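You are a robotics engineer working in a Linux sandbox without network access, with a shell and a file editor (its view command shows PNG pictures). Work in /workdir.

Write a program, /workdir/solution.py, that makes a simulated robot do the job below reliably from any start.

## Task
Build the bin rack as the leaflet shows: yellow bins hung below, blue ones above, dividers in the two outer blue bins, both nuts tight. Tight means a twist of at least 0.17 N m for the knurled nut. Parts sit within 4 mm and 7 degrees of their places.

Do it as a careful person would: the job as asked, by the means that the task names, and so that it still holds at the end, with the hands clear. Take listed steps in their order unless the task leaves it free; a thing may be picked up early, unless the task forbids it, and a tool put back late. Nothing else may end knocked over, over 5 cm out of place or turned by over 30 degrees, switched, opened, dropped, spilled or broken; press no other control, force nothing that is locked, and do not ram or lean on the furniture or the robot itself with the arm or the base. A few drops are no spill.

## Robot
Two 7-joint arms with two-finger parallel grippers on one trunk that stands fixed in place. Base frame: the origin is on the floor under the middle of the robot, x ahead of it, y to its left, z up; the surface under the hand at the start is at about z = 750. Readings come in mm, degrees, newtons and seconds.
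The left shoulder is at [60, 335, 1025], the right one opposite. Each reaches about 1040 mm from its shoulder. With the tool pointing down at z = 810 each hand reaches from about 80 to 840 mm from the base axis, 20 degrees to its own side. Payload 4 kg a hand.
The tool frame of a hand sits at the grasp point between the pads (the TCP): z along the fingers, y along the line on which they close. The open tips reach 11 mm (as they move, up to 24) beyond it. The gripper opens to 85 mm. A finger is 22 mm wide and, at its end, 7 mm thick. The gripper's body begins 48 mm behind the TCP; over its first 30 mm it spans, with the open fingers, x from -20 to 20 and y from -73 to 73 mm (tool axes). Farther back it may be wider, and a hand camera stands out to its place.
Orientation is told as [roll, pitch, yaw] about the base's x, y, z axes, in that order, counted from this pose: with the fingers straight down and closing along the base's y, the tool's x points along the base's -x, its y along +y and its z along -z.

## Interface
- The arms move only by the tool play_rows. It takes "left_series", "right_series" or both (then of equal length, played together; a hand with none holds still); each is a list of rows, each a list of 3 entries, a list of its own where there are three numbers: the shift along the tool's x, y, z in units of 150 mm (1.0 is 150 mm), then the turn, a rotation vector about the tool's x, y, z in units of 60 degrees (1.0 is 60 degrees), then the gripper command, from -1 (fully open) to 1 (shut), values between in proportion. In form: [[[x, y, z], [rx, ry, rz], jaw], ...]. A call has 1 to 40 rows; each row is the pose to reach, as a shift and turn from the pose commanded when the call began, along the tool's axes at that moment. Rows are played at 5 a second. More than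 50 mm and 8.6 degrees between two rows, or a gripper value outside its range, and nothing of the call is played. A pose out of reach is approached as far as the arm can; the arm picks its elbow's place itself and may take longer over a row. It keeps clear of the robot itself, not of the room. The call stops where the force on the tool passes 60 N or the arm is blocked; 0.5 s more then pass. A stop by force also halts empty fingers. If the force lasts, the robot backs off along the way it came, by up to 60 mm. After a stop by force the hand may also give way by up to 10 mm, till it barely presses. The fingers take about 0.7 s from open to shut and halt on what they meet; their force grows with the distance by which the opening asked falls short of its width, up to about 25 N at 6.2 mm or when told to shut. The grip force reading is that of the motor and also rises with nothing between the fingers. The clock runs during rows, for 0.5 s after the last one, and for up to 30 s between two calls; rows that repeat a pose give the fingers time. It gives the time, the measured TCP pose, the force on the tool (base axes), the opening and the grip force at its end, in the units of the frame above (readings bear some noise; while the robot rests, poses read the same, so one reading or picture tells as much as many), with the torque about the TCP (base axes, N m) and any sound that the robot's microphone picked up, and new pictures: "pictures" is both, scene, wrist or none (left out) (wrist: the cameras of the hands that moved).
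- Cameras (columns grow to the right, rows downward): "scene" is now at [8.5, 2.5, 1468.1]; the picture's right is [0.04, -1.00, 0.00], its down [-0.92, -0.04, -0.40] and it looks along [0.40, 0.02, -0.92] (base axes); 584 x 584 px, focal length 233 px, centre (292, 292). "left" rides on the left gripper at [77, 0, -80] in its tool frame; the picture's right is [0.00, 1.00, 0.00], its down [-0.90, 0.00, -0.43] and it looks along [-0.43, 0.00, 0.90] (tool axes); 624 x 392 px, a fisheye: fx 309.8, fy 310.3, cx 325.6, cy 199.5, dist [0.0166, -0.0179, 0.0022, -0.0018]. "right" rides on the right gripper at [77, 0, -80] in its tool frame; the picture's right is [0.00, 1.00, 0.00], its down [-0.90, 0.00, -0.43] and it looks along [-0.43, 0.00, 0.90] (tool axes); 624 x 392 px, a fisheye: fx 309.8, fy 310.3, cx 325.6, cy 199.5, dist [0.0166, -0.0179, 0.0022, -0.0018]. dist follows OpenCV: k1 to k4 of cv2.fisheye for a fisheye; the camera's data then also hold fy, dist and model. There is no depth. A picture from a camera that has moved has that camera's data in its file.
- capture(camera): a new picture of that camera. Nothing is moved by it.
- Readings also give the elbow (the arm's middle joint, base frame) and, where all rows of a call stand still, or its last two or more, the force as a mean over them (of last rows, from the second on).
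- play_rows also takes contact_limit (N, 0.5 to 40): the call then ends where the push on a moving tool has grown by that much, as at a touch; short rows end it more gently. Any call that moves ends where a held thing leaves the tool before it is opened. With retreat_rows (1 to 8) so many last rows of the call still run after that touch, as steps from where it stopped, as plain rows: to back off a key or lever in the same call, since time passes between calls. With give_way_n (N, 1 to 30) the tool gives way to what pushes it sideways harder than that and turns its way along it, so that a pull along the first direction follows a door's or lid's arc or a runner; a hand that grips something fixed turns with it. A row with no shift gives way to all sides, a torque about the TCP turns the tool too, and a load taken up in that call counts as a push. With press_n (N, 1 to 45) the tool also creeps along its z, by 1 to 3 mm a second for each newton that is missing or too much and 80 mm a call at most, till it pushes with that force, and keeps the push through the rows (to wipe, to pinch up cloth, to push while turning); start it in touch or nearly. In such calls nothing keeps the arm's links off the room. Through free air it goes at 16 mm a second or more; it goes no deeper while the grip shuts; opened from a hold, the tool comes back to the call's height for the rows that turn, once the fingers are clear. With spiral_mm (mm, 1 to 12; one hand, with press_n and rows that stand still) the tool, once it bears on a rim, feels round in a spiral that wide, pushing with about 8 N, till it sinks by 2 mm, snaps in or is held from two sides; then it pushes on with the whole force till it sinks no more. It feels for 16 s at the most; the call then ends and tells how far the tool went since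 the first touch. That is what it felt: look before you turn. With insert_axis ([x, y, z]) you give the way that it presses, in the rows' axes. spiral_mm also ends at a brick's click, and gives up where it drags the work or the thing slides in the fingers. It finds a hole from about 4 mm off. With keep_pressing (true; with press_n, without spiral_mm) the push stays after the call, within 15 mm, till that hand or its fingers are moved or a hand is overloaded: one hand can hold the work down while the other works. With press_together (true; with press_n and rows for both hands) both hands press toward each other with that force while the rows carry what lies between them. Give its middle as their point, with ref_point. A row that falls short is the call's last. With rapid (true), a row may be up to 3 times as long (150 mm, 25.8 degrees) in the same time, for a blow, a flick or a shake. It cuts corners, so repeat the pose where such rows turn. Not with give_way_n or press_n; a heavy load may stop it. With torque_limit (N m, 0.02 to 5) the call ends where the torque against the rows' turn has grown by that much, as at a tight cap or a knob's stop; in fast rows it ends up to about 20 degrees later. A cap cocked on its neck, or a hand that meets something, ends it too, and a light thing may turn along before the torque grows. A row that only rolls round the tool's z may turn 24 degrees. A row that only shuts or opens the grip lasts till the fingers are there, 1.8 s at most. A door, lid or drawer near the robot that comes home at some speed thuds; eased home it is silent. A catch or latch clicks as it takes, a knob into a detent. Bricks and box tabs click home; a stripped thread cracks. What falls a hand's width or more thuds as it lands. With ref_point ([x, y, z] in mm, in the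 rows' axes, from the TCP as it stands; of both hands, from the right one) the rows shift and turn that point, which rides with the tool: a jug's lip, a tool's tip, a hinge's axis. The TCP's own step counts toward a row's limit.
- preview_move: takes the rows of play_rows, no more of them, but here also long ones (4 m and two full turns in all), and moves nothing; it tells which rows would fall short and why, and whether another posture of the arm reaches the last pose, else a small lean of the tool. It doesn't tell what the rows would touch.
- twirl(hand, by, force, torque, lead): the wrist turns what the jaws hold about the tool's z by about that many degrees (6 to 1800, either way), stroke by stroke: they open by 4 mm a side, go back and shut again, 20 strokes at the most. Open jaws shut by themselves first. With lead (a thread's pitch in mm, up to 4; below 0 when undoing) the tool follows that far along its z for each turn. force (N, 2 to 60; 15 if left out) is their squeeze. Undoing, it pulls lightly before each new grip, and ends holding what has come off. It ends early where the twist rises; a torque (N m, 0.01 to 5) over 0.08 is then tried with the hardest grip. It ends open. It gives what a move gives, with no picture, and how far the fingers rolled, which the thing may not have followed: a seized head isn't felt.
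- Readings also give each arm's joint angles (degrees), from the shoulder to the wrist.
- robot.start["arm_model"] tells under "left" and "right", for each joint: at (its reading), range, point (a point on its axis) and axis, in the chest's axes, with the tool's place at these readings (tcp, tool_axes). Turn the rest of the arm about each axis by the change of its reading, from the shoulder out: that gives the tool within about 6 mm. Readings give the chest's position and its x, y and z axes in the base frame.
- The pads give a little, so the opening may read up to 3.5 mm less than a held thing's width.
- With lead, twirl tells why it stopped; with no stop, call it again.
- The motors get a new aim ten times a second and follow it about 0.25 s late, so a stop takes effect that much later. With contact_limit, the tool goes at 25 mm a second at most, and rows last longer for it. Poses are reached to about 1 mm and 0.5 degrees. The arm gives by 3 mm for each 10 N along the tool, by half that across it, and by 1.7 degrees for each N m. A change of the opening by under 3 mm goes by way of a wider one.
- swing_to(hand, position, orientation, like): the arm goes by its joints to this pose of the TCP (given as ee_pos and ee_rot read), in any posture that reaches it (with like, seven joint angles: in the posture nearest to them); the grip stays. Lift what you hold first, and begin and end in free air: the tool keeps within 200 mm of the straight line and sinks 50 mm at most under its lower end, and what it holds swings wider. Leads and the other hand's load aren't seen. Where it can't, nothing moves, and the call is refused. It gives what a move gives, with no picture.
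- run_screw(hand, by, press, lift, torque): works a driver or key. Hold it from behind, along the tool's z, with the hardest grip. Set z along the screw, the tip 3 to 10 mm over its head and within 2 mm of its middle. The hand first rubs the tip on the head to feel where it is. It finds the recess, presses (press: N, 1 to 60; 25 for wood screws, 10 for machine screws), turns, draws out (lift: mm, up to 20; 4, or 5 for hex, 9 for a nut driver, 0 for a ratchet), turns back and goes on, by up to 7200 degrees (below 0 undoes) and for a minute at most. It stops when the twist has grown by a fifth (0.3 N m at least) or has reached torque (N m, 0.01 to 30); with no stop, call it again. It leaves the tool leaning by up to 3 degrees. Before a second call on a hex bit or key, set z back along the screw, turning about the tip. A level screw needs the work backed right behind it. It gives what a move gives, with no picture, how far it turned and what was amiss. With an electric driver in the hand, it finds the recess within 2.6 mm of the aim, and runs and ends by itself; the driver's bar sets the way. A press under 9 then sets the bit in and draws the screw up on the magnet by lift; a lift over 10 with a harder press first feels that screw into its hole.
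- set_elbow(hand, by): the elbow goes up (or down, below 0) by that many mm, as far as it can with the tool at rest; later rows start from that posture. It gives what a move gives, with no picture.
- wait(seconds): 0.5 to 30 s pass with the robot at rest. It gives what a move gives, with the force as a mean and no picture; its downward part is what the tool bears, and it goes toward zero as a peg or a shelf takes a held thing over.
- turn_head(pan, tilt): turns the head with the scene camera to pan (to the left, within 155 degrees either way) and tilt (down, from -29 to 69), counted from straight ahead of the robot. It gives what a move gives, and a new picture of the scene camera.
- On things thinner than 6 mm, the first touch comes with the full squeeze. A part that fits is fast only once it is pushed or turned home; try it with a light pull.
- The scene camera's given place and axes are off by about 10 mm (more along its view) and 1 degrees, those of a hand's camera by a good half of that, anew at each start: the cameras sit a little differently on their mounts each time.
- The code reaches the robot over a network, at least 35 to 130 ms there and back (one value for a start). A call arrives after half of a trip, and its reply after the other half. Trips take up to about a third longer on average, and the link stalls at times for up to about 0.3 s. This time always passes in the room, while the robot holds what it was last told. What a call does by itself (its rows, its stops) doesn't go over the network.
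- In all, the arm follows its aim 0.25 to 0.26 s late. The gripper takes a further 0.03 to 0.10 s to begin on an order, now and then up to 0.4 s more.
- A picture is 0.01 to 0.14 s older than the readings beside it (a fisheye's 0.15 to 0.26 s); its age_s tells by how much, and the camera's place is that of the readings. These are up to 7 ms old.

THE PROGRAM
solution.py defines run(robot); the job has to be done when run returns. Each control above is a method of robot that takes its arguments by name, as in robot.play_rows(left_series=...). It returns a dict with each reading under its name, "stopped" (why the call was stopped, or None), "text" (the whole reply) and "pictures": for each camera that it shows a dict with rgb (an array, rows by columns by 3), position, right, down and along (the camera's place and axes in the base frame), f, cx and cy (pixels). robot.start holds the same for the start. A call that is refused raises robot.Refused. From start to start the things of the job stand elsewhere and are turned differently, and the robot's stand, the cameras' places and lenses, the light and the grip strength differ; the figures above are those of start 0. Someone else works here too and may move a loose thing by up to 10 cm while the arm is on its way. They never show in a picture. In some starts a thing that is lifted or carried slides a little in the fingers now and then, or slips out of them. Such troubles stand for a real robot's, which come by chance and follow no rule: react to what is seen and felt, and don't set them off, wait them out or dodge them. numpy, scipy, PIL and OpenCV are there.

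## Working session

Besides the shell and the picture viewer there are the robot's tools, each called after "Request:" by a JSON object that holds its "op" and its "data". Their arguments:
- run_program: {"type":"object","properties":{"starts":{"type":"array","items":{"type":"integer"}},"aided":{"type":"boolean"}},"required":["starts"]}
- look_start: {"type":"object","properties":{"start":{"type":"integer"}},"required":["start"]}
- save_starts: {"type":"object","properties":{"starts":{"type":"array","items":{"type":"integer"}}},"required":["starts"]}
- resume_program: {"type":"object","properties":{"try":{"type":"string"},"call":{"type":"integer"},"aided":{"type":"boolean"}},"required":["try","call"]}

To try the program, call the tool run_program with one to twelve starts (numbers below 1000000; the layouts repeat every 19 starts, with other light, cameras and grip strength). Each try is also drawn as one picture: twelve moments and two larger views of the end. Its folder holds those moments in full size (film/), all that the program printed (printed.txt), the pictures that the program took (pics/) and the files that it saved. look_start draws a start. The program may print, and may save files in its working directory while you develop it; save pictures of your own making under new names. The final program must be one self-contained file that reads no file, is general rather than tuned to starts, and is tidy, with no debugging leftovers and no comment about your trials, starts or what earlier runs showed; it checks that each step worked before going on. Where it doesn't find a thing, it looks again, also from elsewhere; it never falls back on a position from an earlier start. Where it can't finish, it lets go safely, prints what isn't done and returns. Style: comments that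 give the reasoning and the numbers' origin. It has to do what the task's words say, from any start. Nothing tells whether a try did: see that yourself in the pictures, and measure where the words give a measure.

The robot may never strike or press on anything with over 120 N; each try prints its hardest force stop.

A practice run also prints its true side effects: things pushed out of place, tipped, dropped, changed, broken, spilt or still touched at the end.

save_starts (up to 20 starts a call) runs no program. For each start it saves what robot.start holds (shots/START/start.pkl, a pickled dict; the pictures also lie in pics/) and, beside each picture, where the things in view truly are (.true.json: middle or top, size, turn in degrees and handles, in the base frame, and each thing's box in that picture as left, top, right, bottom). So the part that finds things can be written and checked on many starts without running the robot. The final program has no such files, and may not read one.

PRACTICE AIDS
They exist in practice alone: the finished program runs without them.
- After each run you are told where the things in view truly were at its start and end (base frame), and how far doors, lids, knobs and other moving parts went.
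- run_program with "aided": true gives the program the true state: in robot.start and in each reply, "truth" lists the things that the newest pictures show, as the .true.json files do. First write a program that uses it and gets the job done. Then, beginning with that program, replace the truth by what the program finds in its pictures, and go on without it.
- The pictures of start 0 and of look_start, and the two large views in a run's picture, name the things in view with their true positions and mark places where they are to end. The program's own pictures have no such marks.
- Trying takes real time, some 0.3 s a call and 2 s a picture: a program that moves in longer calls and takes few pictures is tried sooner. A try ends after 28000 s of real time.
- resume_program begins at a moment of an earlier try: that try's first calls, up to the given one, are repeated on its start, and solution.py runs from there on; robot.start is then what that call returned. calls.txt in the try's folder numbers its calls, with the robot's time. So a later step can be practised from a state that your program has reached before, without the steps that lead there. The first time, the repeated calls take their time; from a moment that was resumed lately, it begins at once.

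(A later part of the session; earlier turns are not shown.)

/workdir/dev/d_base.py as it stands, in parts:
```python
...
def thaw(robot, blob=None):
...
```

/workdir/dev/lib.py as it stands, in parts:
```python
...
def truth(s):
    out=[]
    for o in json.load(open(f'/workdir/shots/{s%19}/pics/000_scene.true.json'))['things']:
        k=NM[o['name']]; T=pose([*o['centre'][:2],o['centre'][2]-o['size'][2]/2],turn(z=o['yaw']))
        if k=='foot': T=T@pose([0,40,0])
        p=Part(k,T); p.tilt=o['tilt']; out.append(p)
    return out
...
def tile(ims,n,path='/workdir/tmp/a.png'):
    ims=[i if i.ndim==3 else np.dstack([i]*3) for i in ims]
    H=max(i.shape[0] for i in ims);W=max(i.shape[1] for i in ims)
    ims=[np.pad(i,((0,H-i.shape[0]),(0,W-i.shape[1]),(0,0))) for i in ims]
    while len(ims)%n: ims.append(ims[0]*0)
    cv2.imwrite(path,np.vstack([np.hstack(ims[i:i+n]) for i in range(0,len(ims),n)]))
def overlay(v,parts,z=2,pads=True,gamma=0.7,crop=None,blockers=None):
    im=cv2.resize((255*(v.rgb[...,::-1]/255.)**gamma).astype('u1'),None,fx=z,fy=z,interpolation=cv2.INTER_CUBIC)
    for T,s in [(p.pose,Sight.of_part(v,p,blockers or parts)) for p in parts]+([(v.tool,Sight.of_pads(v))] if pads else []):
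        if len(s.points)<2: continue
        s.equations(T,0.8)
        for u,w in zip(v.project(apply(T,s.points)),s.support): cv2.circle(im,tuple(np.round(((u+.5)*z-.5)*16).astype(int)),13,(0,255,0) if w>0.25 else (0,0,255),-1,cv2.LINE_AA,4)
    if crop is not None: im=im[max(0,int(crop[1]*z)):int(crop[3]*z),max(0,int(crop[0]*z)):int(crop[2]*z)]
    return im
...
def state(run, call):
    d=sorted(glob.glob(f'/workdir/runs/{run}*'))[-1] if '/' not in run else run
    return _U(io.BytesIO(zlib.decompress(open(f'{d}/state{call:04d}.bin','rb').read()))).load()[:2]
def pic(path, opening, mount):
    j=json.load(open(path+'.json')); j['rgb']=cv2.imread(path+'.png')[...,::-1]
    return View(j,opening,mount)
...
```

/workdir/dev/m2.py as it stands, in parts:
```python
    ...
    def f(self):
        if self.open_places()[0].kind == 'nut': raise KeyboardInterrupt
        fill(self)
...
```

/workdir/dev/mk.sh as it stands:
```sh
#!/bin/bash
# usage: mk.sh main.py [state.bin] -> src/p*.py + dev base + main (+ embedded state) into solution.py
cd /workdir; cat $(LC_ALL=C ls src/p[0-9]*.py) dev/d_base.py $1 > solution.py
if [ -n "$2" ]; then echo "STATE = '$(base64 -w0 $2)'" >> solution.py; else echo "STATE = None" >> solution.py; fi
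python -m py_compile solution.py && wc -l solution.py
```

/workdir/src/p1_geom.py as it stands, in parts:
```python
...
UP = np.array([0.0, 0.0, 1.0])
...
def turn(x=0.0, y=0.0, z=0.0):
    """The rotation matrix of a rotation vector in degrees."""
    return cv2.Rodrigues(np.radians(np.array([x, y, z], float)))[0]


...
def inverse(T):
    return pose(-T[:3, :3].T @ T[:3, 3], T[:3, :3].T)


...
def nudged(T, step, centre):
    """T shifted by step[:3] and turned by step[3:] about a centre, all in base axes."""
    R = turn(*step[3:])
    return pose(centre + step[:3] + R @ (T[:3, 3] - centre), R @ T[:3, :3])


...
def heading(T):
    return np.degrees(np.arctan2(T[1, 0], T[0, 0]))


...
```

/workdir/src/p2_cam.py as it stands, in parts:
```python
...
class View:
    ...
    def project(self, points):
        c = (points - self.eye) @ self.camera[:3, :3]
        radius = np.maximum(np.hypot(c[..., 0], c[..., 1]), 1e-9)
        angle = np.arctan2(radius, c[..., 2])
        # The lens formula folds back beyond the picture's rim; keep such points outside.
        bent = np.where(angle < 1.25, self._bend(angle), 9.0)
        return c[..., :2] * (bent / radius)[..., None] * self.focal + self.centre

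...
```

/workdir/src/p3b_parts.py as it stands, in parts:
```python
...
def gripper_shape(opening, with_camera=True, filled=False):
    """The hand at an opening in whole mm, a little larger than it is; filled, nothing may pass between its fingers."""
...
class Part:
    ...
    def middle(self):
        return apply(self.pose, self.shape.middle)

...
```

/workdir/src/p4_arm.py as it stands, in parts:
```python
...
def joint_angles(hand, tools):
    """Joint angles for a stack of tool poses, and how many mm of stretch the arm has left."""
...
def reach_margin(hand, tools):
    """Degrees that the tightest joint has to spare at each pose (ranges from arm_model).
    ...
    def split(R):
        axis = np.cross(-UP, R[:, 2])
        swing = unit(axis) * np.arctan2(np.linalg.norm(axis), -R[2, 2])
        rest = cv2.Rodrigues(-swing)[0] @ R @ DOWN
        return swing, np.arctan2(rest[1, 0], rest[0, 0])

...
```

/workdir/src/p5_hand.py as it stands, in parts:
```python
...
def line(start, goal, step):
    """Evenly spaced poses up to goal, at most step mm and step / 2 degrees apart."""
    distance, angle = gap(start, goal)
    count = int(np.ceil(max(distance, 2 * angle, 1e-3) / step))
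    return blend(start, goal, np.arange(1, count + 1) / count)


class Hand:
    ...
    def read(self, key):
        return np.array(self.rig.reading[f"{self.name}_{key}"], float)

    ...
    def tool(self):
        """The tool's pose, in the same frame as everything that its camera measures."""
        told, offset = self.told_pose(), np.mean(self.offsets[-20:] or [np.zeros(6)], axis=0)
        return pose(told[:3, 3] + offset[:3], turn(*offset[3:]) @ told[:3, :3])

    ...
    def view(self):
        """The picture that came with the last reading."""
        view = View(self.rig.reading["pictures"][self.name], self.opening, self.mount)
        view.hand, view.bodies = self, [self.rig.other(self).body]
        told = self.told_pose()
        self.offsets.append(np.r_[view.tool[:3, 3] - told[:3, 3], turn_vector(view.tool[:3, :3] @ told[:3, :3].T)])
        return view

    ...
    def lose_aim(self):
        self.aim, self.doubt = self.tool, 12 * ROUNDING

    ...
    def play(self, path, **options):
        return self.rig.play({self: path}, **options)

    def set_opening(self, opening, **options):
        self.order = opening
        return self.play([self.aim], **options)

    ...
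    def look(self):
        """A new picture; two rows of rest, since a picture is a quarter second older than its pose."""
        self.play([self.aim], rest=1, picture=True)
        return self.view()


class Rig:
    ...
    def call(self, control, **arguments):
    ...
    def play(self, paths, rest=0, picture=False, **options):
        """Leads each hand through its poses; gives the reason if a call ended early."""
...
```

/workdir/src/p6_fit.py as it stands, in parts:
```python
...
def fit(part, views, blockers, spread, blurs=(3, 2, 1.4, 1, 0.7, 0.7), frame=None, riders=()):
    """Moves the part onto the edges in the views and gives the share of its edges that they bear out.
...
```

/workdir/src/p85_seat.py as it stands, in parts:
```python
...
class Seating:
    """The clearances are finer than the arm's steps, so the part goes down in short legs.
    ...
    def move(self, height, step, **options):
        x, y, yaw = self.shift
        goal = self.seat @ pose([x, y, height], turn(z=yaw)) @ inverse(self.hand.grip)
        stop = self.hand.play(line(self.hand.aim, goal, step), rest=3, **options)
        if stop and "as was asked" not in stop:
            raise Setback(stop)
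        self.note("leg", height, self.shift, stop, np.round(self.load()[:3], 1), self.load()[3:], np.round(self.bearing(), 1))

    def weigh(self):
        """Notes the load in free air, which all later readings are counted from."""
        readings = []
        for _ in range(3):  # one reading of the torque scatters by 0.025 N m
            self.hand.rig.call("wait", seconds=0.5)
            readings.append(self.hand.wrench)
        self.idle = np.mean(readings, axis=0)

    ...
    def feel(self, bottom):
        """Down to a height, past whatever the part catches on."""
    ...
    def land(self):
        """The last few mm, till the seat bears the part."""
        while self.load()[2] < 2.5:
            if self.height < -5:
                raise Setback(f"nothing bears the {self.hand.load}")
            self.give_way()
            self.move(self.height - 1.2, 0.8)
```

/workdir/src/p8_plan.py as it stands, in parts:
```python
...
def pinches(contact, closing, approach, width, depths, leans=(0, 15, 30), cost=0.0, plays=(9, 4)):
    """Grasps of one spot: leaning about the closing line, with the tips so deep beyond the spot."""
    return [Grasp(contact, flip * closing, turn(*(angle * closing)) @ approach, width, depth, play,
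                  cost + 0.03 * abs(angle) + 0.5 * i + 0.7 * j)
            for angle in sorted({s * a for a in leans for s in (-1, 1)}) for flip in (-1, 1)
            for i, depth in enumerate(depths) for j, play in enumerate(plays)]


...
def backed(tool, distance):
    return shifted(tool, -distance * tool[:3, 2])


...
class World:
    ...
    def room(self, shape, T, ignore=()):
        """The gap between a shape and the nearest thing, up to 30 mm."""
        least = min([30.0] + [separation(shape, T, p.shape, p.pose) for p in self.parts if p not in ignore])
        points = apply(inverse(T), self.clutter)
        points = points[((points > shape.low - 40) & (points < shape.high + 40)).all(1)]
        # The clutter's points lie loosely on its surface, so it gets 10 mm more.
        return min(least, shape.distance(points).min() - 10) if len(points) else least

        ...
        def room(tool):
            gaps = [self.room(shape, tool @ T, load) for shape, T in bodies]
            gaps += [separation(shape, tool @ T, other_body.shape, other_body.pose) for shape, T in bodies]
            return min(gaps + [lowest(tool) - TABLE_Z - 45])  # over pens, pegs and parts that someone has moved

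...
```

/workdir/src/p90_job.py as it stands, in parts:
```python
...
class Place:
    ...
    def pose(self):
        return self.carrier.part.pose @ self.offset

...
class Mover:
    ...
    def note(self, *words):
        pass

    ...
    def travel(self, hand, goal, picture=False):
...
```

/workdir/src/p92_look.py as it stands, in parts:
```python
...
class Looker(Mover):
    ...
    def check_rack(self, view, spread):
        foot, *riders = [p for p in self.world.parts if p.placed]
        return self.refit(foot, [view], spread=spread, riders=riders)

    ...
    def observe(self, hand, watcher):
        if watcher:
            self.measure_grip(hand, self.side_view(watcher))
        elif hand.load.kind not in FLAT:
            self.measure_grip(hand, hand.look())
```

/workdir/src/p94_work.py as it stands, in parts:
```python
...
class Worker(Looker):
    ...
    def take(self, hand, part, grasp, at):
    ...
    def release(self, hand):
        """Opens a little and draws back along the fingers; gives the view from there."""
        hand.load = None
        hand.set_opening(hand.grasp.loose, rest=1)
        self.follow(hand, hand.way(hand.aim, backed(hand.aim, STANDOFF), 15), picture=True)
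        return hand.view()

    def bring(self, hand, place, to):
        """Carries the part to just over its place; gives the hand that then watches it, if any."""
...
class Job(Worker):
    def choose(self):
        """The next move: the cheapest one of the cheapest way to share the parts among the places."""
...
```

View /workdir/tmp/a.png

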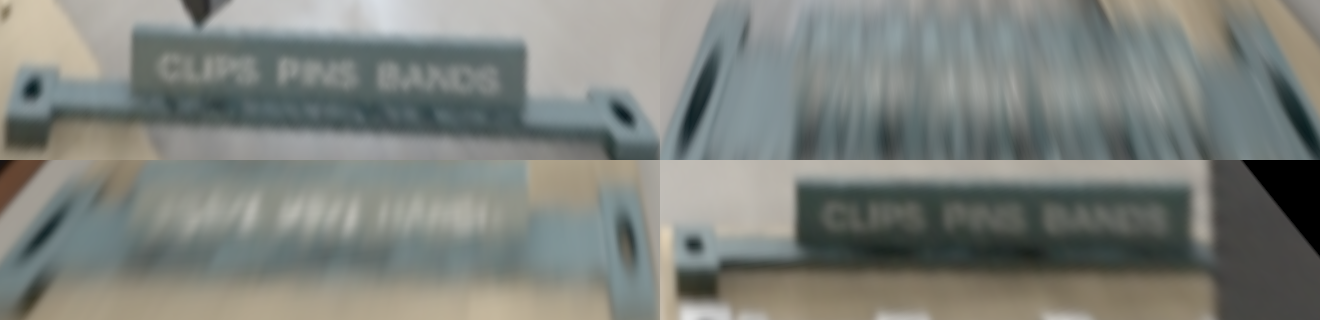

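```bash
cd /workdir && tail -2 runs/028_start8/calls.txt && cat > dev/m5.py <<'E'
def run(robot):
    job, x = thaw(robot)
    place, part, plans = job.choose()
    cost, hand, grasp, at, to = plans[0]
    job.note("PLAN", str(part), hand.name, cost, grasp.pose[:3, 3], grasp.pose[:3, 2], grasp.width, part.pose[:3,2])
    job.take(hand, part, grasp, at)
    watcher = job.bring(hand, place, to)
    job.note("BROUGHT", hand, place, watcher)
    seating = Seating(hand, place.pose, lambda: job.observe(hand, watcher), job.note)
    seating.move(place.entry + 8, 4)
    seating.observe()
    seating.weigh()
    seating.move(place.entry + 2, 2)
    seating.land()
    job.note("BROUGHT", hand, place, watcher)
    job.note('landed', seating.height, hand, hand.read('joint angles'))
    for i in range(5):
        r = job.rig.call('twirl', hand=hand.name, by=1800, force=15, torque=0.25, lead=1.25)
        hand.lose_aim(); hand.order = hand.opening
        job.note('twirled', seating.height, hand, hand.read('joint angles'))
        hand.load = None
        hand.look()
        hand.load = part
        if r['stopped']: break
E
dev/mk.sh dev/m5.py runs/028_start8/state0621.bin
```

```text
620 1278.5 s play_rows
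621 1279.5 s play_rows
2069 solution.py
```

Request:
{"op": "resume_program", "data": {"try": "028_start8", "call": 621}}

```text
start 8: the program ran to its end; ended at 1539 s after 26 calls; force stops 0; side effects: none; picture: runs/029_start8/film.png
truly, at the start (base frame, mm): rack foot middle [600.0, 30.0, 830.0], turned -90.0 degrees; bin rail middle [527.0, -265.0, 779.0], turned -1.0 degrees; small bin middle [510.0, 506.0, 770.0], turned -69.0 degrees; small bin middle [558.0, 340.0, 778.0], turned -90.0 degrees; small bin middle [558.0, 264.0, 778.0], turned -90.0 degrees; small bin middle [670.0, 340.0, 778.0], turned -90.0 degrees; spacer sleeve middle [698.0, 30.0, 768.0], turned 72.0 degrees; bin divider middle [653.0, 264.0, 782.0], turned -90.0 degrees; bin rail middle [562.0, -321.0, 779.0], turned 1.0 degrees; small bin middle [446.0, 340.0, 778.0], turned -90.0 degrees; small bin middle [446.0, 264.0, 778.0], turned -90.0 degrees; small bin middle [558.0, 416.0, 778.0], turned -90.0 degrees; small bin middle [670.0, 416.0, 778.0], turned -90.0 degrees; spacer sleeve middle [406.0, -23.0, 768.0], turned 127.0 degrees; bin divider middle [698.0, 264.0, 782.0], turned -90.0 degrees; header sign middle [545.0, -455.0, 780.0], turned -139.0 degrees
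truly, at the end (base frame, mm): rack foot middle [600.0, 30.0, 830.0], turned -90.0 degrees; bin rail middle [640.0, 30.0, 791.0], turned -90.0 degrees; small bin middle [604.0, -72.0, 788.0], turned -90.0 degrees; small bin middle [604.0, -5.0, 788.0], turned -90.0 degrees; small bin middle [604.0, 132.0, 788.0], turned -90.0 degrees; small bin middle [604.0, 64.0, 788.0], turned -90.0 degrees; spacer sleeve middle [640.0, -121.0, 824.0], turned 163.0 degrees; bin divider middle [602.0, -74.0, 868.0], turned 90.0 degrees; bin rail middle [641.0, 29.0, 863.0], turned -90.0 degrees; small bin middle [605.0, 130.0, 860.0], turned -90.0 degrees; small bin middle [605.0, 63.0, 860.0], turned -90.0 degrees; small bin middle [605.0, -6.0, 860.0], turned -90.0 degrees; small bin middle [604.0, -73.0, 860.0], turned -90.0 degrees; spacer sleeve middle [641.0, 180.0, 824.0], turned -143.0 degrees; bin divider middle [602.0, 130.0, 868.0], turned 90.0 degrees; header sign middle [641.0, 29.0, 904.0], turned 90.0 degrees
```

```bash
cd /workdir && cut -c1-420 runs/029_start8/dev.txt
```

```text
#621 t1280 PLAN nut right 0.88 [0. 0. 34.27] [0. 0. -1.] 24 [-0. -0. 1.]
#625 t1298 refit nut [596.6 -222.1 756.9] d [0.11 0.02 0.27 -0.01 0.01 -0. ] 0.86 seen 40 o001
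#626 t1301 refit nut [597. -222. 757.7] d [0.47 0.13 0.72 0. -0.07 0. ] 0.80 seen 85 o002
~#627 t1304 down None e [-0.3 0.3 -1. -0.1 -0. 0.2] F [-0.3 0.1 -0. ] M [-0. -0.01 -0.01] w 48.0
#628 t1305 shut 25.10 24 e [-0.3 0.2 -0.7 -0. 0. 0.2] F [-0.1 0.3 -0.2] M [-0.01 0. 0.01] w 25.1
#629 t1308 grip nut [597.2 -222.9 812.3] d [0.14 0. 0.26 0. 0. 0. ] 0.71 seen 42 o003
#631 t1315 grip nut [639.5 -122.4 932.9] d [0.3 -0. 0.26 0. 0. 0. ] 0.54 seen 38 o004
#631 t1315 refit foot [641.1 29. 748.2] d [-0.22 -0.18 -0.07 0. 0. 0.08] 0.53 seen 758 o005
SNAP 631
~#632 t1317 leg 22.50 [0. 0. 0.] None [0.2 0. -0.4] [0.01 0.01 -0. ] [-0.2 -0.2]
#633 t1318 grip nut [641.7 -120.9 915.8] d [0.09 -0. 0.36 0. 0. 0. ] 0.57 seen 42 o006
~#637 t1324 leg 16.50 [0. 0. 0.] None [0.1 0.1 0.2] [-0.01 0.02 -0.01] [0.1 0.1]
~#638 t1325 leg 15.41 [0. 0. 0.] None [0.8 0.2 0.2] [0.02 -0.02 -0.01] [0.1 0.1]
#639 t1327 leg 14.21 [0. 0. 0.] None [1.1 0. 2.7] [-0.01 -0.05 -0.04] [1.2 1.2]
SNAP 639
#639 t1327 landed 14.21 e [-0.1 0. -1.5 -0. -0.1 -0. ] F [1.4 0.8 -3.2] M [-0.01 0.09 0.03] w 25.1 [31.8 48.7 29.8 53.9 -22.2 82.1 -97.7]
  #640 twirl {'hand': 'right', 'by': 1800, 'force': 15, 'torque': 0.25, 'lead': 1.25} | fingers rolled: 790.0 / strokes: 5
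#640 t1386 twirled 8.30 e [0. 0. 0. 0. 0. 0.] F [-0.2 0. -0.9] M [-0.01 -0. 0.04] w 37.5 [34.8 49.8 36.6 55.5 -26.9 81.6 -165.2]
  #642 twirl {'hand': 'right', 'by': 1800, 'force': 15, 'torque': 0.25, 'lead': 1.25} | fingers rolled: 890.0 / strokes: 6
#642 t1459 twirled 6.24 e [0. 0. 0. 0. 0. 0.] F [0.7 -0.2 -0.2] M [-0.02 -0.03 0.01] w 37.5 [32.6 49.2 32.1 55.6 -24.6 81. -156.7]
  #644 twirl {'hand': 'right', 'by': 1800, 'force': 15, 'torque': 0.25, 'lead': 1.25} | fingers rolled: 505.0 / strokes: 6
#644 t1525 twirled 5.02 e [0. 0. 0. 0. 0. 0.] F [-0.6 -0.1 -0.6] M [0. 0.02 -0.01] w 38.0 [26.3 46.7 15.7 57. -12.3 76.7 -86.8]
  #646 twirl {'hand': 'right', 'by': 1800, 'force': 15, 'torque': 0.25, 'lead': 1.25} | fingers rolled: 1.0 / strokes: 2 / stopped: the twist at the wrist rose to the torque asked for
#646 t1538 twirled 5.11 e [0. 0. 0. 0. 0. 0.] F [-0.1 0.4 0.1] M [-0.03 0.02 0.02] w 38.0 [27.3 47. 18.1 56.9 -14. 77.2 -96.9]
```

```bash
cd /workdir && ls runs/029_start8/pics/*.png; python - <<'E'
import cv2,glob,numpy as np
fs=sorted(glob.glob('/workdir/runs/029_start8/pics/*.png'),key=lambda f:int(f.split('/')[-1].split('_')[0]))
g=lambda f:cv2.resize((255*(cv2.imread(f)[150:392,205:445]/255.)**0.65).astype('u1'),None,fx=1.6,fy=1.6,interpolation=cv2.INTER_CUBIC)
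cv2.imwrite('/workdir/tmp/a.png',np.hstack([g(f) for f in fs[-5:]]))
E
cat runs/029_start8/printed.txt | tail; ls runs/029_start8/
```

```text
runs/029_start8/pics/681_left.png
runs/029_start8/pics/685_right.png
runs/029_start8/pics/686_right.png
runs/029_start8/pics/689_right.png
runs/029_start8/pics/691_right.png
runs/029_start8/pics/693_right.png
runs/029_start8/pics/702_right.png
runs/029_start8/pics/704_right.png
runs/029_start8/pics/707_right.png
runs/029_start8/pics/710_right.png
calls.txt
dev.txt
film
film.png
o001.jpg
o001.pkl
o002.jpg
o002.pkl
o003.jpg
o003.pkl
o004.jpg
o004.pkl
o005.jpg
o005.pkl
o006.jpg
o006.pkl
pics
printed.txt
solution.py
state0631.bin
state0639.bin
```

View /workdir/tmp/a.png

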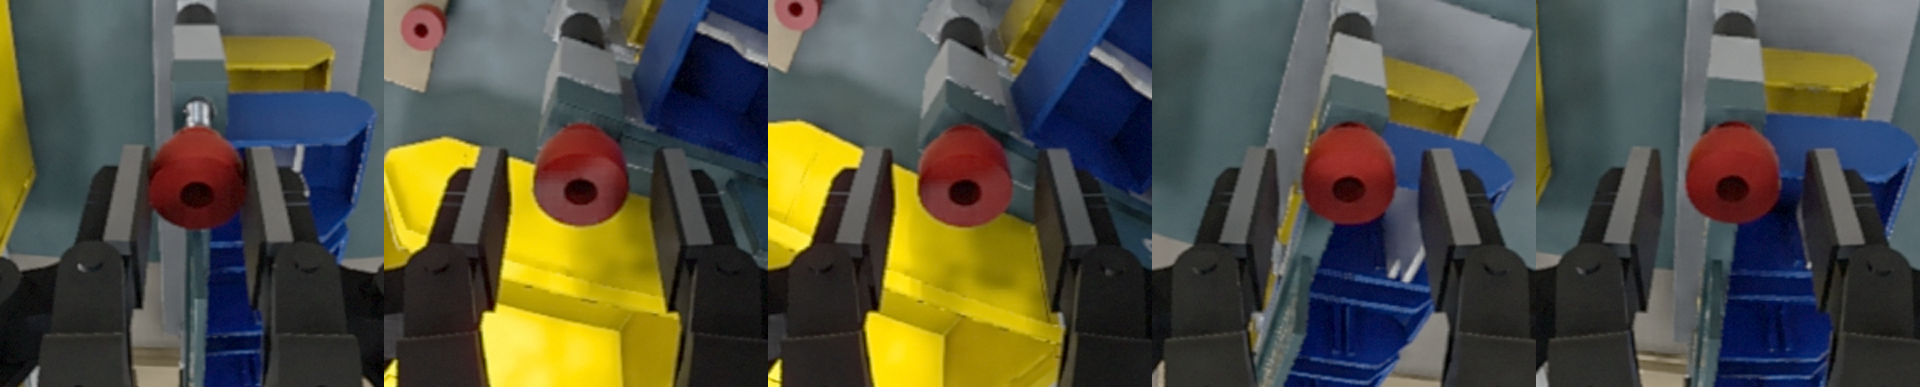

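```bash
cd /workdir && export OMP_NUM_THREADS=1 && cat > tmp/t.py <<'E'
import sys; sys.path.insert(0,'dev')
from lib import *
job,x=state('029',639); h=x['hand']; pl=x['place']; parts=job.world.parts; nut=h.load
ims=[]
for n,op in ((693,25.1),(702,37.5),(704,37.5),(707,38),(710,38)):
    v=pic(f'runs/029_start8/pics/{n}_right',op,h.mount)
    best=[]
    for z in(0,3,6,9,12,22):
        nut.pose=pl.pose@pose([0,0,z]); s=fit(nut,[v],parts,(.3,.3,4,0,0,0)); best.append((round(s,2),np.round((inverse(pl.pose)@nut.pose)[:3,3],1),nut.pose))
    b=max(best,key=lambda t:t[0]); print(n,b[:2]); nut.pose=b[2]
    ims.append(overlay(v,[p for p in parts if p.kind in('nut','sign')],z=4,pads=False,blockers=parts,crop=(270,190,380,310)))
tile(ims[1:],4)
E
python tmp/t.py
```

```text
693 (np.float64(0.68), array([ 0. ,  0.1, 22.2]))
702 (np.float64(0.65), array([ 0.2, -0.2,  6.7]))
704 (np.float64(0.62), array([ 0.2, -0.1,  3.6]))
707 (np.float64(0.59), array([ 0.3, -0.3,  1.3]))
710 (np.float64(0.51), array([ 0.3, -0.2,  0.8]))
```

View /workdir/tmp/a.png

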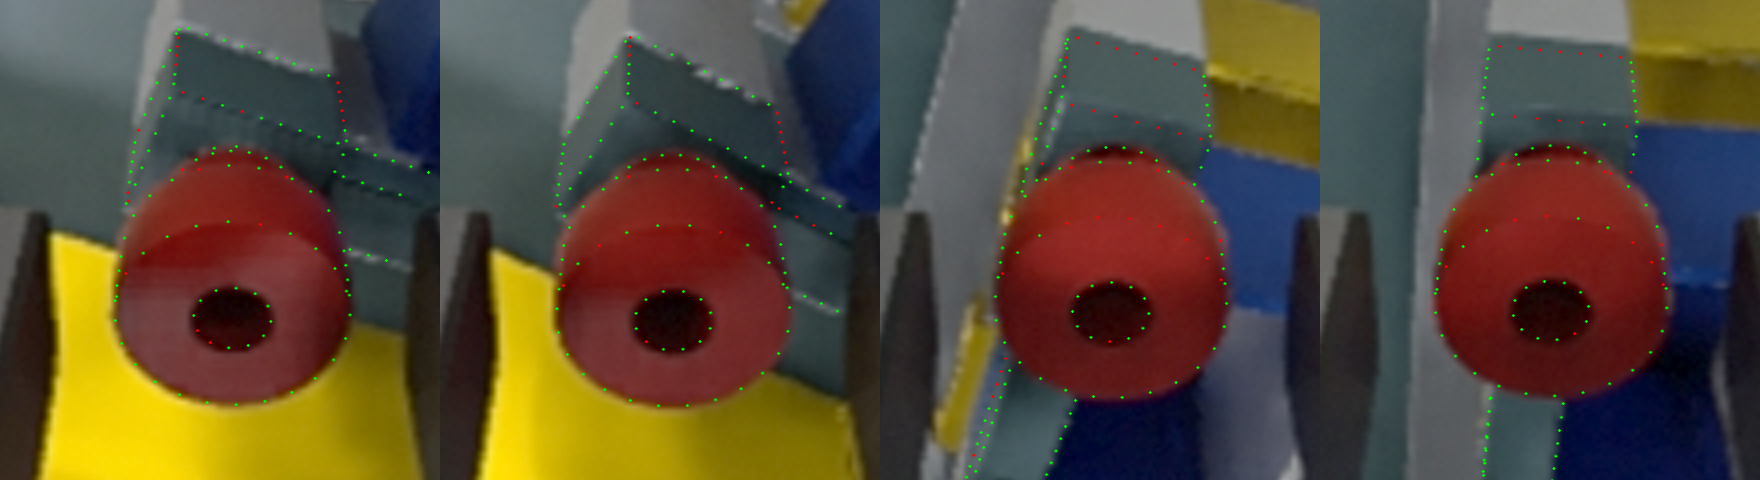

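```bash
cd /workdir && export OMP_NUM_THREADS=1 && cat > tmp/t.py <<'E'
import sys; sys.path.insert(0,'dev')
from lib import *
# reach at the posts for each layout, by lean
for s in range(19):
    F=[p for p in truth(s) if p.kind=='foot'][0].pose; out=f'{s}: '
    for x in(-150,150):
        P=F@pose([x,0,145.5]); out+=f'({P[0,3]:.0f},{P[1,3]:.0f}) '
        for ln in (0,15,25,35):
            best=0
            for h in('left','right'):
              for g in pinches((0,0,15),Y,-Z,24,(7,),(ln,),plays=(5,)):
                T=np.array([P@pose([0,0,12],turn(z=a))@g.pose for a in range(0,360,10)]); ok=reach_margin(h,T)>6
                run=max(len(r) for r in ''.join('1' if k else '0' for k in np.r_[ok,ok]).split('0')); best=max(best,min(run,36)*10)
            out+=f'{best} '
    print(out)
E
python tmp/t.py
```

```text
0: (571,122) 340 340 300 190 (530,-175) 340 340 350 170 
1: (355,-3) 340 350 360 340 (647,-71) 340 260 220 210 
2: (619,-168) 340 340 270 140 (613,132) 340 350 270 160 
3: (689,71) 340 200 180 180 (509,-169) 340 340 350 190 
4: (719,179) 340 210 190 190 (698,-120) 340 210 200 190 
5: (638,34) 340 240 220 200 (338,44) 340 340 360 330 
6: (643,39) 340 240 220 200 (680,-259) 340 290 230 210 
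7: (709,-36) 0 160 160 160 (412,-77) 340 350 350 330 
8: (640,180) 330 340 260 130 (640,-120) 340 310 250 220 
9: (543,191) 340 350 350 160 (559,-109) 340 350 320 200 
10: (707,179) 340 230 210 190 (691,-121) 340 220 200 190 
11: (477,-51) 340 350 350 140 (768,21) 0 50 110 130 
12: (683,-102) 340 230 210 190 (450,86) 340 350 350 160 
13: (646,138) 340 310 240 220 (667,-161) 340 280 230 210 
14: (569,177) 330 350 350 160 (595,-122) 340 340 280 170 
15: (576,72) 340 350 280 200 (560,-228) 340 340 350 140 
16: (569,75) 340 340 290 200 (575,-225) 340 350 350 130 
17: (406,21) 340 350 360 160 (706,37) 0 160 170 170 
18: (427,110) 340 350 350 330 (727,110) 0 170 170 170 
```

```bash
cd /workdir && export OMP_NUM_THREADS=1 && cat > dev/m5.py <<'E'
PITCH = 1.25
def arcs(job, place, leans):
    best = []
    for ln in leans:
      for hand, grasp in itertools.product(job.rig.hands, pinches((0, 0, 15), Y, -Z, 24, (8,), (ln,), plays=(5,))):
        heads = np.arange(720, 0, -10)
        tools = np.array([place.pose @ pose([0, 0, 10], turn(z=a)) @ grasp.pose for a in heads])
        ok = reach_margin(hand.name, tools) > 10
        ok[1:] &= np.abs(np.diff(joint_angles(hand.name, tools)[0][:, 6])) < 90
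        runs = [list(g) for k, g in itertools.groupby(range(len(heads)), lambda i: ok[i]) if k]
        if runs:
            r = max(runs, key=len); best.append((len(r), hand, grasp, heads[r[0]], heads[r[-1]]))
    return max(best, key=lambda b: b[0])
def nut_height(job, place, view):
    job.check_rack(view, (1.5, 1.5, 0.3, 0, 0, 0.3))
    nut, tries = place.part, []
    for height in (0, 4, 8, 12):
        nut.pose = place.pose @ pose(height * UP)
        tries.append((fit(nut, [view], job.world.parts, (0.4, 0.4, 3, 0, 0, 0)), nut.pose))
    score, nut.pose = max(tries, key=lambda t: t[0])
    job.note('NUT', score, (inverse(place.pose) @ nut.pose)[:3, 3])
    return nut.pose[2, 3] - place.pose[2, 3]
def tighten(job, place, leans):
    n, hand, grasp, first, last = arcs(job, place, leans)
    last = max(last, first - 160)
    job.note('ARC', hand.name, first, last)
    def at(a, h): return place.pose @ pose([0, 0, h], turn(z=a)) @ grasp.pose
    def twist():
        f, m = (hand.wrench - idle).reshape(2, 3)
        return f, (m + np.cross(hand.tool[:3, 3] - place.pose[:3, 3], f) / 1000)[2]
    hand.order = 36; hand.grasp = grasp
    job.travel(hand, backed(at(first, 10), 40), picture=True)
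    h = nut_height(job, place, hand.view())
    hand.play(line(hand.aim, at(first, h), 4), contact_limit=5, rest=2)
    for i in range(24):
        job.rig.call('wait', seconds=0.5); idle = hand.wrench
        hand.set_opening(22, rest=2)
        job.note('shut', hand.opening, hand.read('grip_force'), *twist())
        count = int(np.ceil((first - last) / 8))
        heads = np.linspace(first, last, count + 1)[1:]
        stop = hand.play([at(a, h - PITCH * (first - a) / 360) for a in heads], rest=2, torque_limit=0.12)
        f, tq = twist()
        job.note('stroke', stop, f, tq, heading(inverse(place.pose) @ hand.tool @ inverse(grasp.pose)))
        if stop or tq > 0.09:
            hand.set_opening(0, rest=2)
            job.note('hard', *twist())
            for k in range(25):
                hand.play([nudged(hand.aim, np.r_[0, 0, 0, 0, 0, -1.0], place.pose[:3, 3])], rest=2)
                f, tq = twist(); job.note('deg', f, tq)
                if tq > 0.3: break
        hand.set_opening(36, rest=1)
        if tq > 0.3: break
        now = heading(inverse(place.pose) @ hand.aim @ inverse(grasp.pose)); now = first - (first - now + 30) % 360 + 30
        heads = np.linspace(now, first, int(np.ceil(abs(first - now) / 8)) + 2)[1:]
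        hand.play([at(a, h) for a in heads], rest=2, picture=True)
        h = nut_height(job, place, hand.view())
        hand.play([at(first, h)], rest=1)
    h = nut_height(job, place, job.release(hand))
def run(robot):
    job, x = thaw(robot)
    place, part, plans = job.choose()
    cost, hand, grasp, at, to = plans[0]
    job.take(hand, part, grasp, at)
    watcher = job.bring(hand, place, to)
    seating = Seating(hand, place.pose, lambda: job.observe(hand, watcher), job.note)
    seating.move(place.entry + 8, 4)
    seating.observe()
    seating.weigh()
    seating.move(place.entry + 2, 2)
    seating.feel(11.5)
    seating.land()
    place.part = part; part.placed = False
    nut_height(job, place, job.release(hand))
    job.note("BROUGHT", hand, place, watcher)
    tighten(job, place, (25,))
    part.placed = True
    job.note('STEP')
E
dev/mk.sh dev/m5.py runs/028_start8/state0621.bin
```

```text
2122 solution.py
```

Request:
{"op": "resume_program", "data": {"try": "028_start8", "call": 621}}

```text
start 8: the program ran to its end; ended at 1655 s after 176 calls; force stops 0; side effects: none; picture: runs/030_start8/film.png
truly, at the start (base frame, mm): rack foot middle [600.0, 30.0, 830.0], turned -90.0 degrees; bin rail middle [527.0, -265.0, 779.0], turned -1.0 degrees; small bin middle [510.0, 506.0, 770.0], turned -69.0 degrees; small bin middle [558.0, 340.0, 778.0], turned -90.0 degrees; small bin middle [558.0, 264.0, 778.0], turned -90.0 degrees; small bin middle [670.0, 340.0, 778.0], turned -90.0 degrees; spacer sleeve middle [698.0, 30.0, 768.0], turned 72.0 degrees; bin divider middle [653.0, 264.0, 782.0], turned -90.0 degrees; bin rail middle [562.0, -321.0, 779.0], turned 1.0 degrees; small bin middle [446.0, 340.0, 778.0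], turned -90.0 degrees; small bin middle [446.0, 264.0, 778.0], turned -90.0 degrees; small bin middle [558.0, 416.0, 778.0], turned -90.0 degrees; small bin middle [670.0, 416.0, 778.0], turned -90.0 degrees; spacer sleeve middle [406.0, -23.0, 768.0], turned 127.0 degrees; bin divider middle [698.0, 264.0, 782.0], turned -90.0 degrees; header sign middle [545.0, -455.0, 780.0], turned -139.0 degrees
truly, at the end (base frame, mm): rack foot middle [599.0, 30.0, 830.0], turned -90.0 degrees; bin rail middle [639.0, 29.0, 791.0], turned -91.0 degrees; small bin middle [602.0, -73.0, 788.0], turned -91.0 degrees; small bin middle [603.0, -5.0, 788.0], turned -91.0 degrees; small bin middle [604.0, 131.0, 788.0], turned -91.0 degrees; small bin middle [604.0, 64.0, 788.0], turned -91.0 degrees; spacer sleeve middle [638.0, -121.0, 824.0], turned 162.0 degrees; bin divider middle [600.0, -74.0, 868.0], turned 90.0 degrees; bin rail middle [640.0, 28.0, 863.0], turned -90.0 degrees; small bin middle [604.0, 130.0, 860.0], turned -90.0 degrees; small bin middle [604.0, 62.0, 860.0], turned -90.0 degrees; small bin middle [603.0, -7.0, 860.0], turned -90.0 degrees; small bin middle [603.0, -74.0, 860.0], turned -90.0 degrees; spacer sleeve middle [641.0, 179.0, 824.0], turned -143.0 degrees; bin divider middle [602.0, 130.0, 868.0], turned 90.0 degrees; header sign middle [640.0, 28.0, 904.0], turned 90.0 degrees
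```

```bash
cd /workdir; grep -v 'refit foot\|play_rows' runs/030_start8/dev.txt | cut -c1-150 | sed -E 's/^~?#[0-9]+ //' | tr '\n' '|' | cut -c1-7000
```

```text
t1299 refit nut [596.3 -222.1 756.9] d [0.09 -0. 0.24 -0.01 0.01 -0. ] 0.85 seen 40 o001|t1302 refit nut [596.8 -222.2 757.4] d [0.43 -0.05 0.55 -0.02 -0.06 0. ] 0.78 seen 84 o002|t1305 down None e [-0.5 -0.3 -0.9 0.1 0.1 -0. ] F [-0.2 1.2 0.1] M [0.02 -0.02 0.02] w 48.1|t1306 shut 24.80 24 e [-0.3 -0.2 -0.7 0.1 0.1 -0. ] F [0.5 -0.2 0.6] M [0.01 0. 0.02] w 24.8|t1309 grip nut [597. -222.2 811.2] d [0.25 0. -0.18 0. 0. 0. ] 0.64 seen 38 o003|t1316 grip nut [640.8 -121.7 933.7] d [0.16 -0. 0.67 0. 0. 0. ] 0.59 seen 42 o004|t1319 leg 22.50 [0. 0. 0.] None [0.1 0.2 0.1] [-0.01 0.03 0.01] [0.1 0.1]|t1320 grip nut [641.9 -121.5 916.1] d [0.18 0. 0.5 0. 0. 0. ] 0.58 seen 42 o006|t1325 leg 16.50 [0. 0. 0.] None [-0. 0.2 0.5] [0.01 -0. 0.06] [0.2 0.2]|t1326 leg 14.91 [0. 0. 0.] None [1. 0.9 0.7] [0.03 -0.05 0.05] [0.3 0.3]|t1328 leg 13.59 [0. 0. 0.] None [0.8 0.5 0.1] [-0.03 -0.04 -0. ] [0.1 0.1]|t1330 leg 11.88 [0. 0. 0.] None [0.6 0.1 0. ] [-0.02 0.02 0.03] [0. 0.]|t1331 leg 10.61 [0. 0. 0.] None [1.8 -0.5 -1. ] [0.05 0.07 -0. ] [-0.5 -0.5]|t1333 leg 9.41 [0.53 0. 0. ] None [1.1 -0.2 -0.1] [-0.01 0.08 -0.01] [-0.1 -0.1]|t1334 leg 8.33 [0.53 0. 0. ] None [2. -1.2 3.8] [0.06 0.04 0.01] [1.7 1.7]|t1338 NUT 0.78 [0.31 -0.14 9.12]|SNAP 645|t1338 ARC right 580 420|t1348 NUT 0.93 [-0.19 0.02 10.81]|t1354 shut 24.60 9.3 [-0.96 -1.4 0.05] 0.06|t1359 stroke None [4.6 1.4 0.83] 0.01 59.97|t1366 NUT 0.75 [-0.34 -0.16 10.71]|t1370 shut 24.30 10.9 [0.12 0.21 0.05] 0.00|t1374 stroke None [3.92 0.13 -0.42] 0.01 59.67|t1381 NUT 0.76 [-0.14 -0.08 9.94]|t1384 shut 24.80 9.2 [1.75 1.16 0.19] 0.00|t1390 stroke None [-0.23 -0.52 -0.04]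 -0.05 59.83|t1396 NUT 0.80 [-0.17 -0.19 9.28]|t1400 shut 24.90 11.3 [-0.53 -0.33 0.03] -0.04|t1405 stroke None [3.37 -1.37 -0.11] -0.05 59.91|t1411 NUT 0.81 [-0.25 -0.24 9.64]|t1415 shut 25.10 11.2 [-0.19 0.23 0.12] 0.01|t1420 stroke None [0.41 -1.42 -3.29] -0.02 60.08|t1427 NUT 0.81 [-0.26 -0.19 8.4 ]|t1431 shut 24.40 10.8 [-2.15 -0.4 0.32] -0.02|t1436 stroke None [2.2 0.7 1.91] 0.00 59.92|t1442 NUT 0.77 [-0.18 -0.08 7.87]|t1446 shut 24.70 9.7 [0.61 0.23 -0.04] -0.02|t1452 stroke None [0.61 0.63 0.22] -0.02 60.11|t1459 NUT 0.81 [-0.21 -0.05 7.59]|t1463 shut 24.60 10.9 [-2.14 -1.04 1.55] -0.03|t1468 stroke None [0.1 -1.31 0.68] -0.01 59.97|t1474 NUT 0.77 [-0.04 0.01 6.92]|t1478 shut 24.60 11.6 [-0.27 0.32 0.13] 0.03|t1483 stroke None [0.81 -2.64 -0.22] 0.01 59.82|t1489 NUT 0.80 [-0.16 -0.17 6.66]|t1493 shut 24.90 11.2 [0.65 0.11 -0.23] -0.04|t1498 stroke None [0.63 -1.6 1.37] -0.06 60.19|t1504 NUT 0.80 [-0.2 -0.12 5.76]|t1508 shut 24.90 11.1 [-0.63 -1.54 -0.05] -0.01|t1513 stroke None [-0.92 -1.46 -0.09] -0.01 59.78|t1519 NUT 0.80 [-0.04 -0.18 5.76]|t1523 shut 24.80 10.6 [0.04 -0.23 -0.23] -0.01|t1528 stroke None [1.74 -2.12 -0.22] -0.00 59.62|t1534 NUT 0.83 [-0.21 -0.09 5.33]|t1538 shut 24.60 10.8 [-1.11 -1.42 0.27] 0.05|t1543 stroke None [3.44 -0.08 -0.35] 0.03 59.63|t1549 NUT 0.79 [-0.25 -0.16 4.54]|t1552 shut 24.20 7.4 [0.56 0.2 0.4 ] 0.01|t1558 stroke None [-0.82 -0.83 0.39] 0.01 60.08|t1564 NUT 0.69 [-0.73 -0.31 2.41]|t1568 shut 24.80 11.0 [1.14 1.5 0.03] -0.02|t1572 stroke STOP 15 : the torque grew by the amount asked; the command [-0.84 1.08 0.35] -0.07 111.48|t1573 hard [-0.53 0.71 0.12] -0.01|t1574 deg [0.25 1.93 0.32] 0.03|t1575 deg [0.3 2.76 0.12] 0.06|t1576 deg [-0.33 1.48 0.25] 0.04|t1578 deg [-0.02 0.39 0.26] 0.02|t1579 deg [0.18 2.51 -0.12] 0.10|t1580 deg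 [0.35 2.71 0.19] 0.05|t1581 deg [0.49 2.82 -0.06] 0.08|t1582 deg [2.18 3.08 -0.16] 0.04|t1584 deg [0.66 2.77 0.35] 0.04|t1585 deg [0.12 2.77 0.32] 0.08|t1586 deg [-0.15 2.71 0.38] 0.05|t1587 deg [0.04 2.93 -0.04] 0.05|t1588 deg [-0.29 1.63 0.59] 0.06|t1589 deg [-0.15 0.77 0.23] 0.07|t1590 deg [0.77 2.33 0.15] 0.12|t1592 deg [0.25 2.88 0.08] 0.07|t1593 deg [0.2 3.21 0.05] 0.08|t1594 deg [0.83 2.99 0.31] 0.13|t1595 deg [0.43 3.6 -0.12] 0.08|t1596 deg [-0.01 3.36 0.17] 0.10|t1598 deg [-1.62 2.65 0.35] 0.08|t1599 deg [-0.72 3.44 -0.07] 0.06|t1600 deg [0.42 3.01 -0.23] 0.11|t1601 deg [0.85 3.87 0.12] 0.17|t1602 deg [1.14 5.1 0.06] 0.13|t1609 NUT 0.66 [-0.83 -0.26 0.35]|t1612 shut 24.60 7.7 [1.75 0.16 0.19] -0.01|t1616 stroke STOP 14 : the torque grew by the amount asked; the command [-1.04 1.06 0.66] -0.06 113.52|t1618 hard [-0.32 0.43 0.12] 0.07|t1619 deg [0. -0.24 -0.06] 0.05|t1620 deg [0. -0.77 -0.02] 0.20|t1621 deg [-0.25 -1.33 0.07] 0.09|t1622 deg [-0.14 -0.43 0.18] 0.12|t1624 deg [-0.05 -1.04 -0.1 ] 0.14|t1625 deg [0.61 1.32 0.16] 0.23|t1626 deg [-0.18 0.36 0.09] 0.08|t1628 deg [0.15 -0.34 -0.1 ] 0.07|t1630 deg [0.08 -0.43 -0.14] 0.15|t1631 deg [-0.67 -1.01 -0.24] 0.05|t1632 deg [-0.3 1.6 -0.91] 0.08|t1633 deg [-0.43 2.11 -0.41] 0.14|t1634 deg [-0.64 2.18 -0.56] 0.08|t1636 deg [-0.85 2.76 -0.35] 0.10|t1637 deg [-1.84 2.11 -0.18] 0.04|t1638 deg [-1.25 2.63 -0.02] 0.09|t1639 deg [1.83 1.02 -0.7 ] 0.13|t1640 deg [2.07 -0.06 0. ] 0.04|t1642 deg [2.23 -0.6 -0.16] 0.09|t1643 deg [2.22 -1.9 -0.23] 0.11|t1644 deg [3.54 -1.15 -1.36] 0.17|t1645 deg [3.44 -1.06 -1.41] 0.21|t1646 deg [0.51 -1.61 -1.34] 0.17|t1648 deg [-0.39 -0.95 -4.3 ] 0.28|t1649 deg [-0.82 -0.71 -5.46] 0.31|t1655 NUT 0.86 [-0.63 -0.3 3.72]|SNAP 797|
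```

```bash
cd /workdir && export OMP_NUM_THREADS=1 && cat > tmp/t.py <<'E'
import sys; sys.path.insert(0,'dev')
from lib import *
job,x=state('030',645); h=x['hand']; pl=x['place']; parts=job.world.parts; nut=pl.part
for ln in (15,25):
  for g in pinches((0,0,15),Y,-Z,24,(8,),(ln,),plays=(5,))[:2]:
    for hh in (0,3):
      print(ln,hh,[ (a,round(float(job.world.room(gripper_shape(25),pl.pose@pose([0,0,hh],turn(z=a))@g.pose,[nut])),1)) for a in range(60,221,20)])
fs=sorted(glob.glob('/workdir/runs/030_start8/pics/*.png'),key=lambda f:int(f.split('/')[-1].split('_')[0]))
ims=[]
for f in fs[-4:]:
    v=pic(f[:-4],36,h.mount); best=[]
    for z in(0,2,4,6):
        nut.pose=pl.pose@pose([0,0,z]); s=fit(nut,[v],parts,(2,2,3,0,0,0)); best.append((round(s,2),np.round((inverse(pl.pose)@nut.pose)[:3,3],1),nut.pose))
    b=max(best,key=lambda t:t[0]); print([b[:2] for b in best]); nut.pose=b[2]
    u=v.project(nut.middle[None])[0]
    ims.append(overlay(v,[p for p in parts if p.kind in('nut','sign')],z=3,pads=False,blockers=parts,crop=(u[0]-75,u[1]-75,u[0]+75,u[1]+75)))
tile(ims,4)
E
python tmp/t.py; grep 'refit foot' runs/030_start8/dev.txt | tail -6
```

```text
15 0 [(60, 4.1), (80, 4.4), (100, 4.4), (120, 4.9), (140, 5.1), (160, 4.6), (180, 4.3), (200, 4.6), (220, 5.1)]
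15 3 [(60, 6.4), (80, 7.0), (100, 7.0), (120, 6.9), (140, 7.4), (160, 7.2), (180, 6.9), (200, 7.2), (220, 7.4)]
15 0 [(60, 4.1), (80, 4.4), (100, 4.4), (120, 4.9), (140, 5.1), (160, 4.6), (180, 4.3), (200, 4.6), (220, 5.1)]
15 3 [(60, 6.4), (80, 7.0), (100, 7.0), (120, 6.9), (140, 7.4), (160, 7.2), (180, 6.9), (200, 7.2), (220, 7.4)]
25 0 [(60, 3.0), (80, 2.7), (100, 2.9), (120, 3.6), (140, 3.5), (160, 2.7), (180, 3.6), (200, 2.7), (220, 3.5)]
25 3 [(60, 5.2), (80, 4.9), (100, 5.3), (120, 5.4), (140, 5.5), (160, 5.1), (180, 5.5), (200, 5.1), (220, 5.5)]
25 0 [(60, 3.0), (80, 2.7), (100, 2.9), (120, 3.6), (140, 3.5), (160, 2.7), (180, 3.6), (200, 2.7), (220, 3.5)]
25 3 [(60, 5.2), (80, 4.9), (100, 5.3), (120, 5.4), (140, 5.5), (160, 5.1), (180, 5.5), (200, 5.1), (220, 5.5)]
[(np.float64(0.78), array([-0.2, -2.3,  3.5])), (np.float64(0.78), array([-0.3, -2.4,  3.8])), (np.float64(0.79), array([-0.3, -2.4,  4. ])), (np.float64(0.79), array([-0.4, -2.5,  4.3]))]
[(np.float64(0.76), array([ 0.1, -2.2,  2.9])), (np.float64(0.76), array([ 0.1, -2.3,  3.3])), (np.float64(0.76), array([ 0. , -2.3,  3.5])), (np.float64(0.76), array([-0.1, -2.4,  3.9]))]
[(np.float64(0.8), array([-0. , -2.4,  2.7])), (np.float64(0.8), array([-0.1, -2.4,  3. ])), (np.float64(0.8), array([-0.1, -2.4,  3.2])), (np.float64(0.39), array([-0.1, -2.5,  6.1]))]
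[(np.float64(0.9), array([ 1.1, -1.3,  2.1])), (np.float64(0.93), array([ 1.1, -1.3,  3.1])), (np.float64(0.93), array([ 1.1, -1.3,  4.2])), (np.float64(0.93), array([ 1.1, -1.3,  5. ]))]
#714 t1519 refit foot [639.7 28.9 747.4] d [0.1 -0.09 -0.09 0. 0. 0.02] 0.53 seen 802 o019
#720 t1534 refit foot [639.3 29.3 747.6] d [-0.46 -0.37 0.2 0. 0. -0.07] 0.53 seen 775 o020
#726 t1549 refit foot [639.5 29. 747.8] d [0.36 0.22 0.21 0. 0. -0.14] 0.57 seen 791 o021
#732 t1564 refit foot [640.5 27.9 748.7] d [1.05 0.94 0.83 0. 0. -0.19] 0.69 seen 773 o022
#764 t1609 refit foot [640.6 27.5 749.1] d [0.37 0.12 0.47 0. 0. -0.06] 0.65 seen 754 o023
#797 t1655 refit foot [641.4 27. 748.8] d [0.54 0.83 -0.37 0. 0. 0.04] 0.70 seen 1191 o024
```

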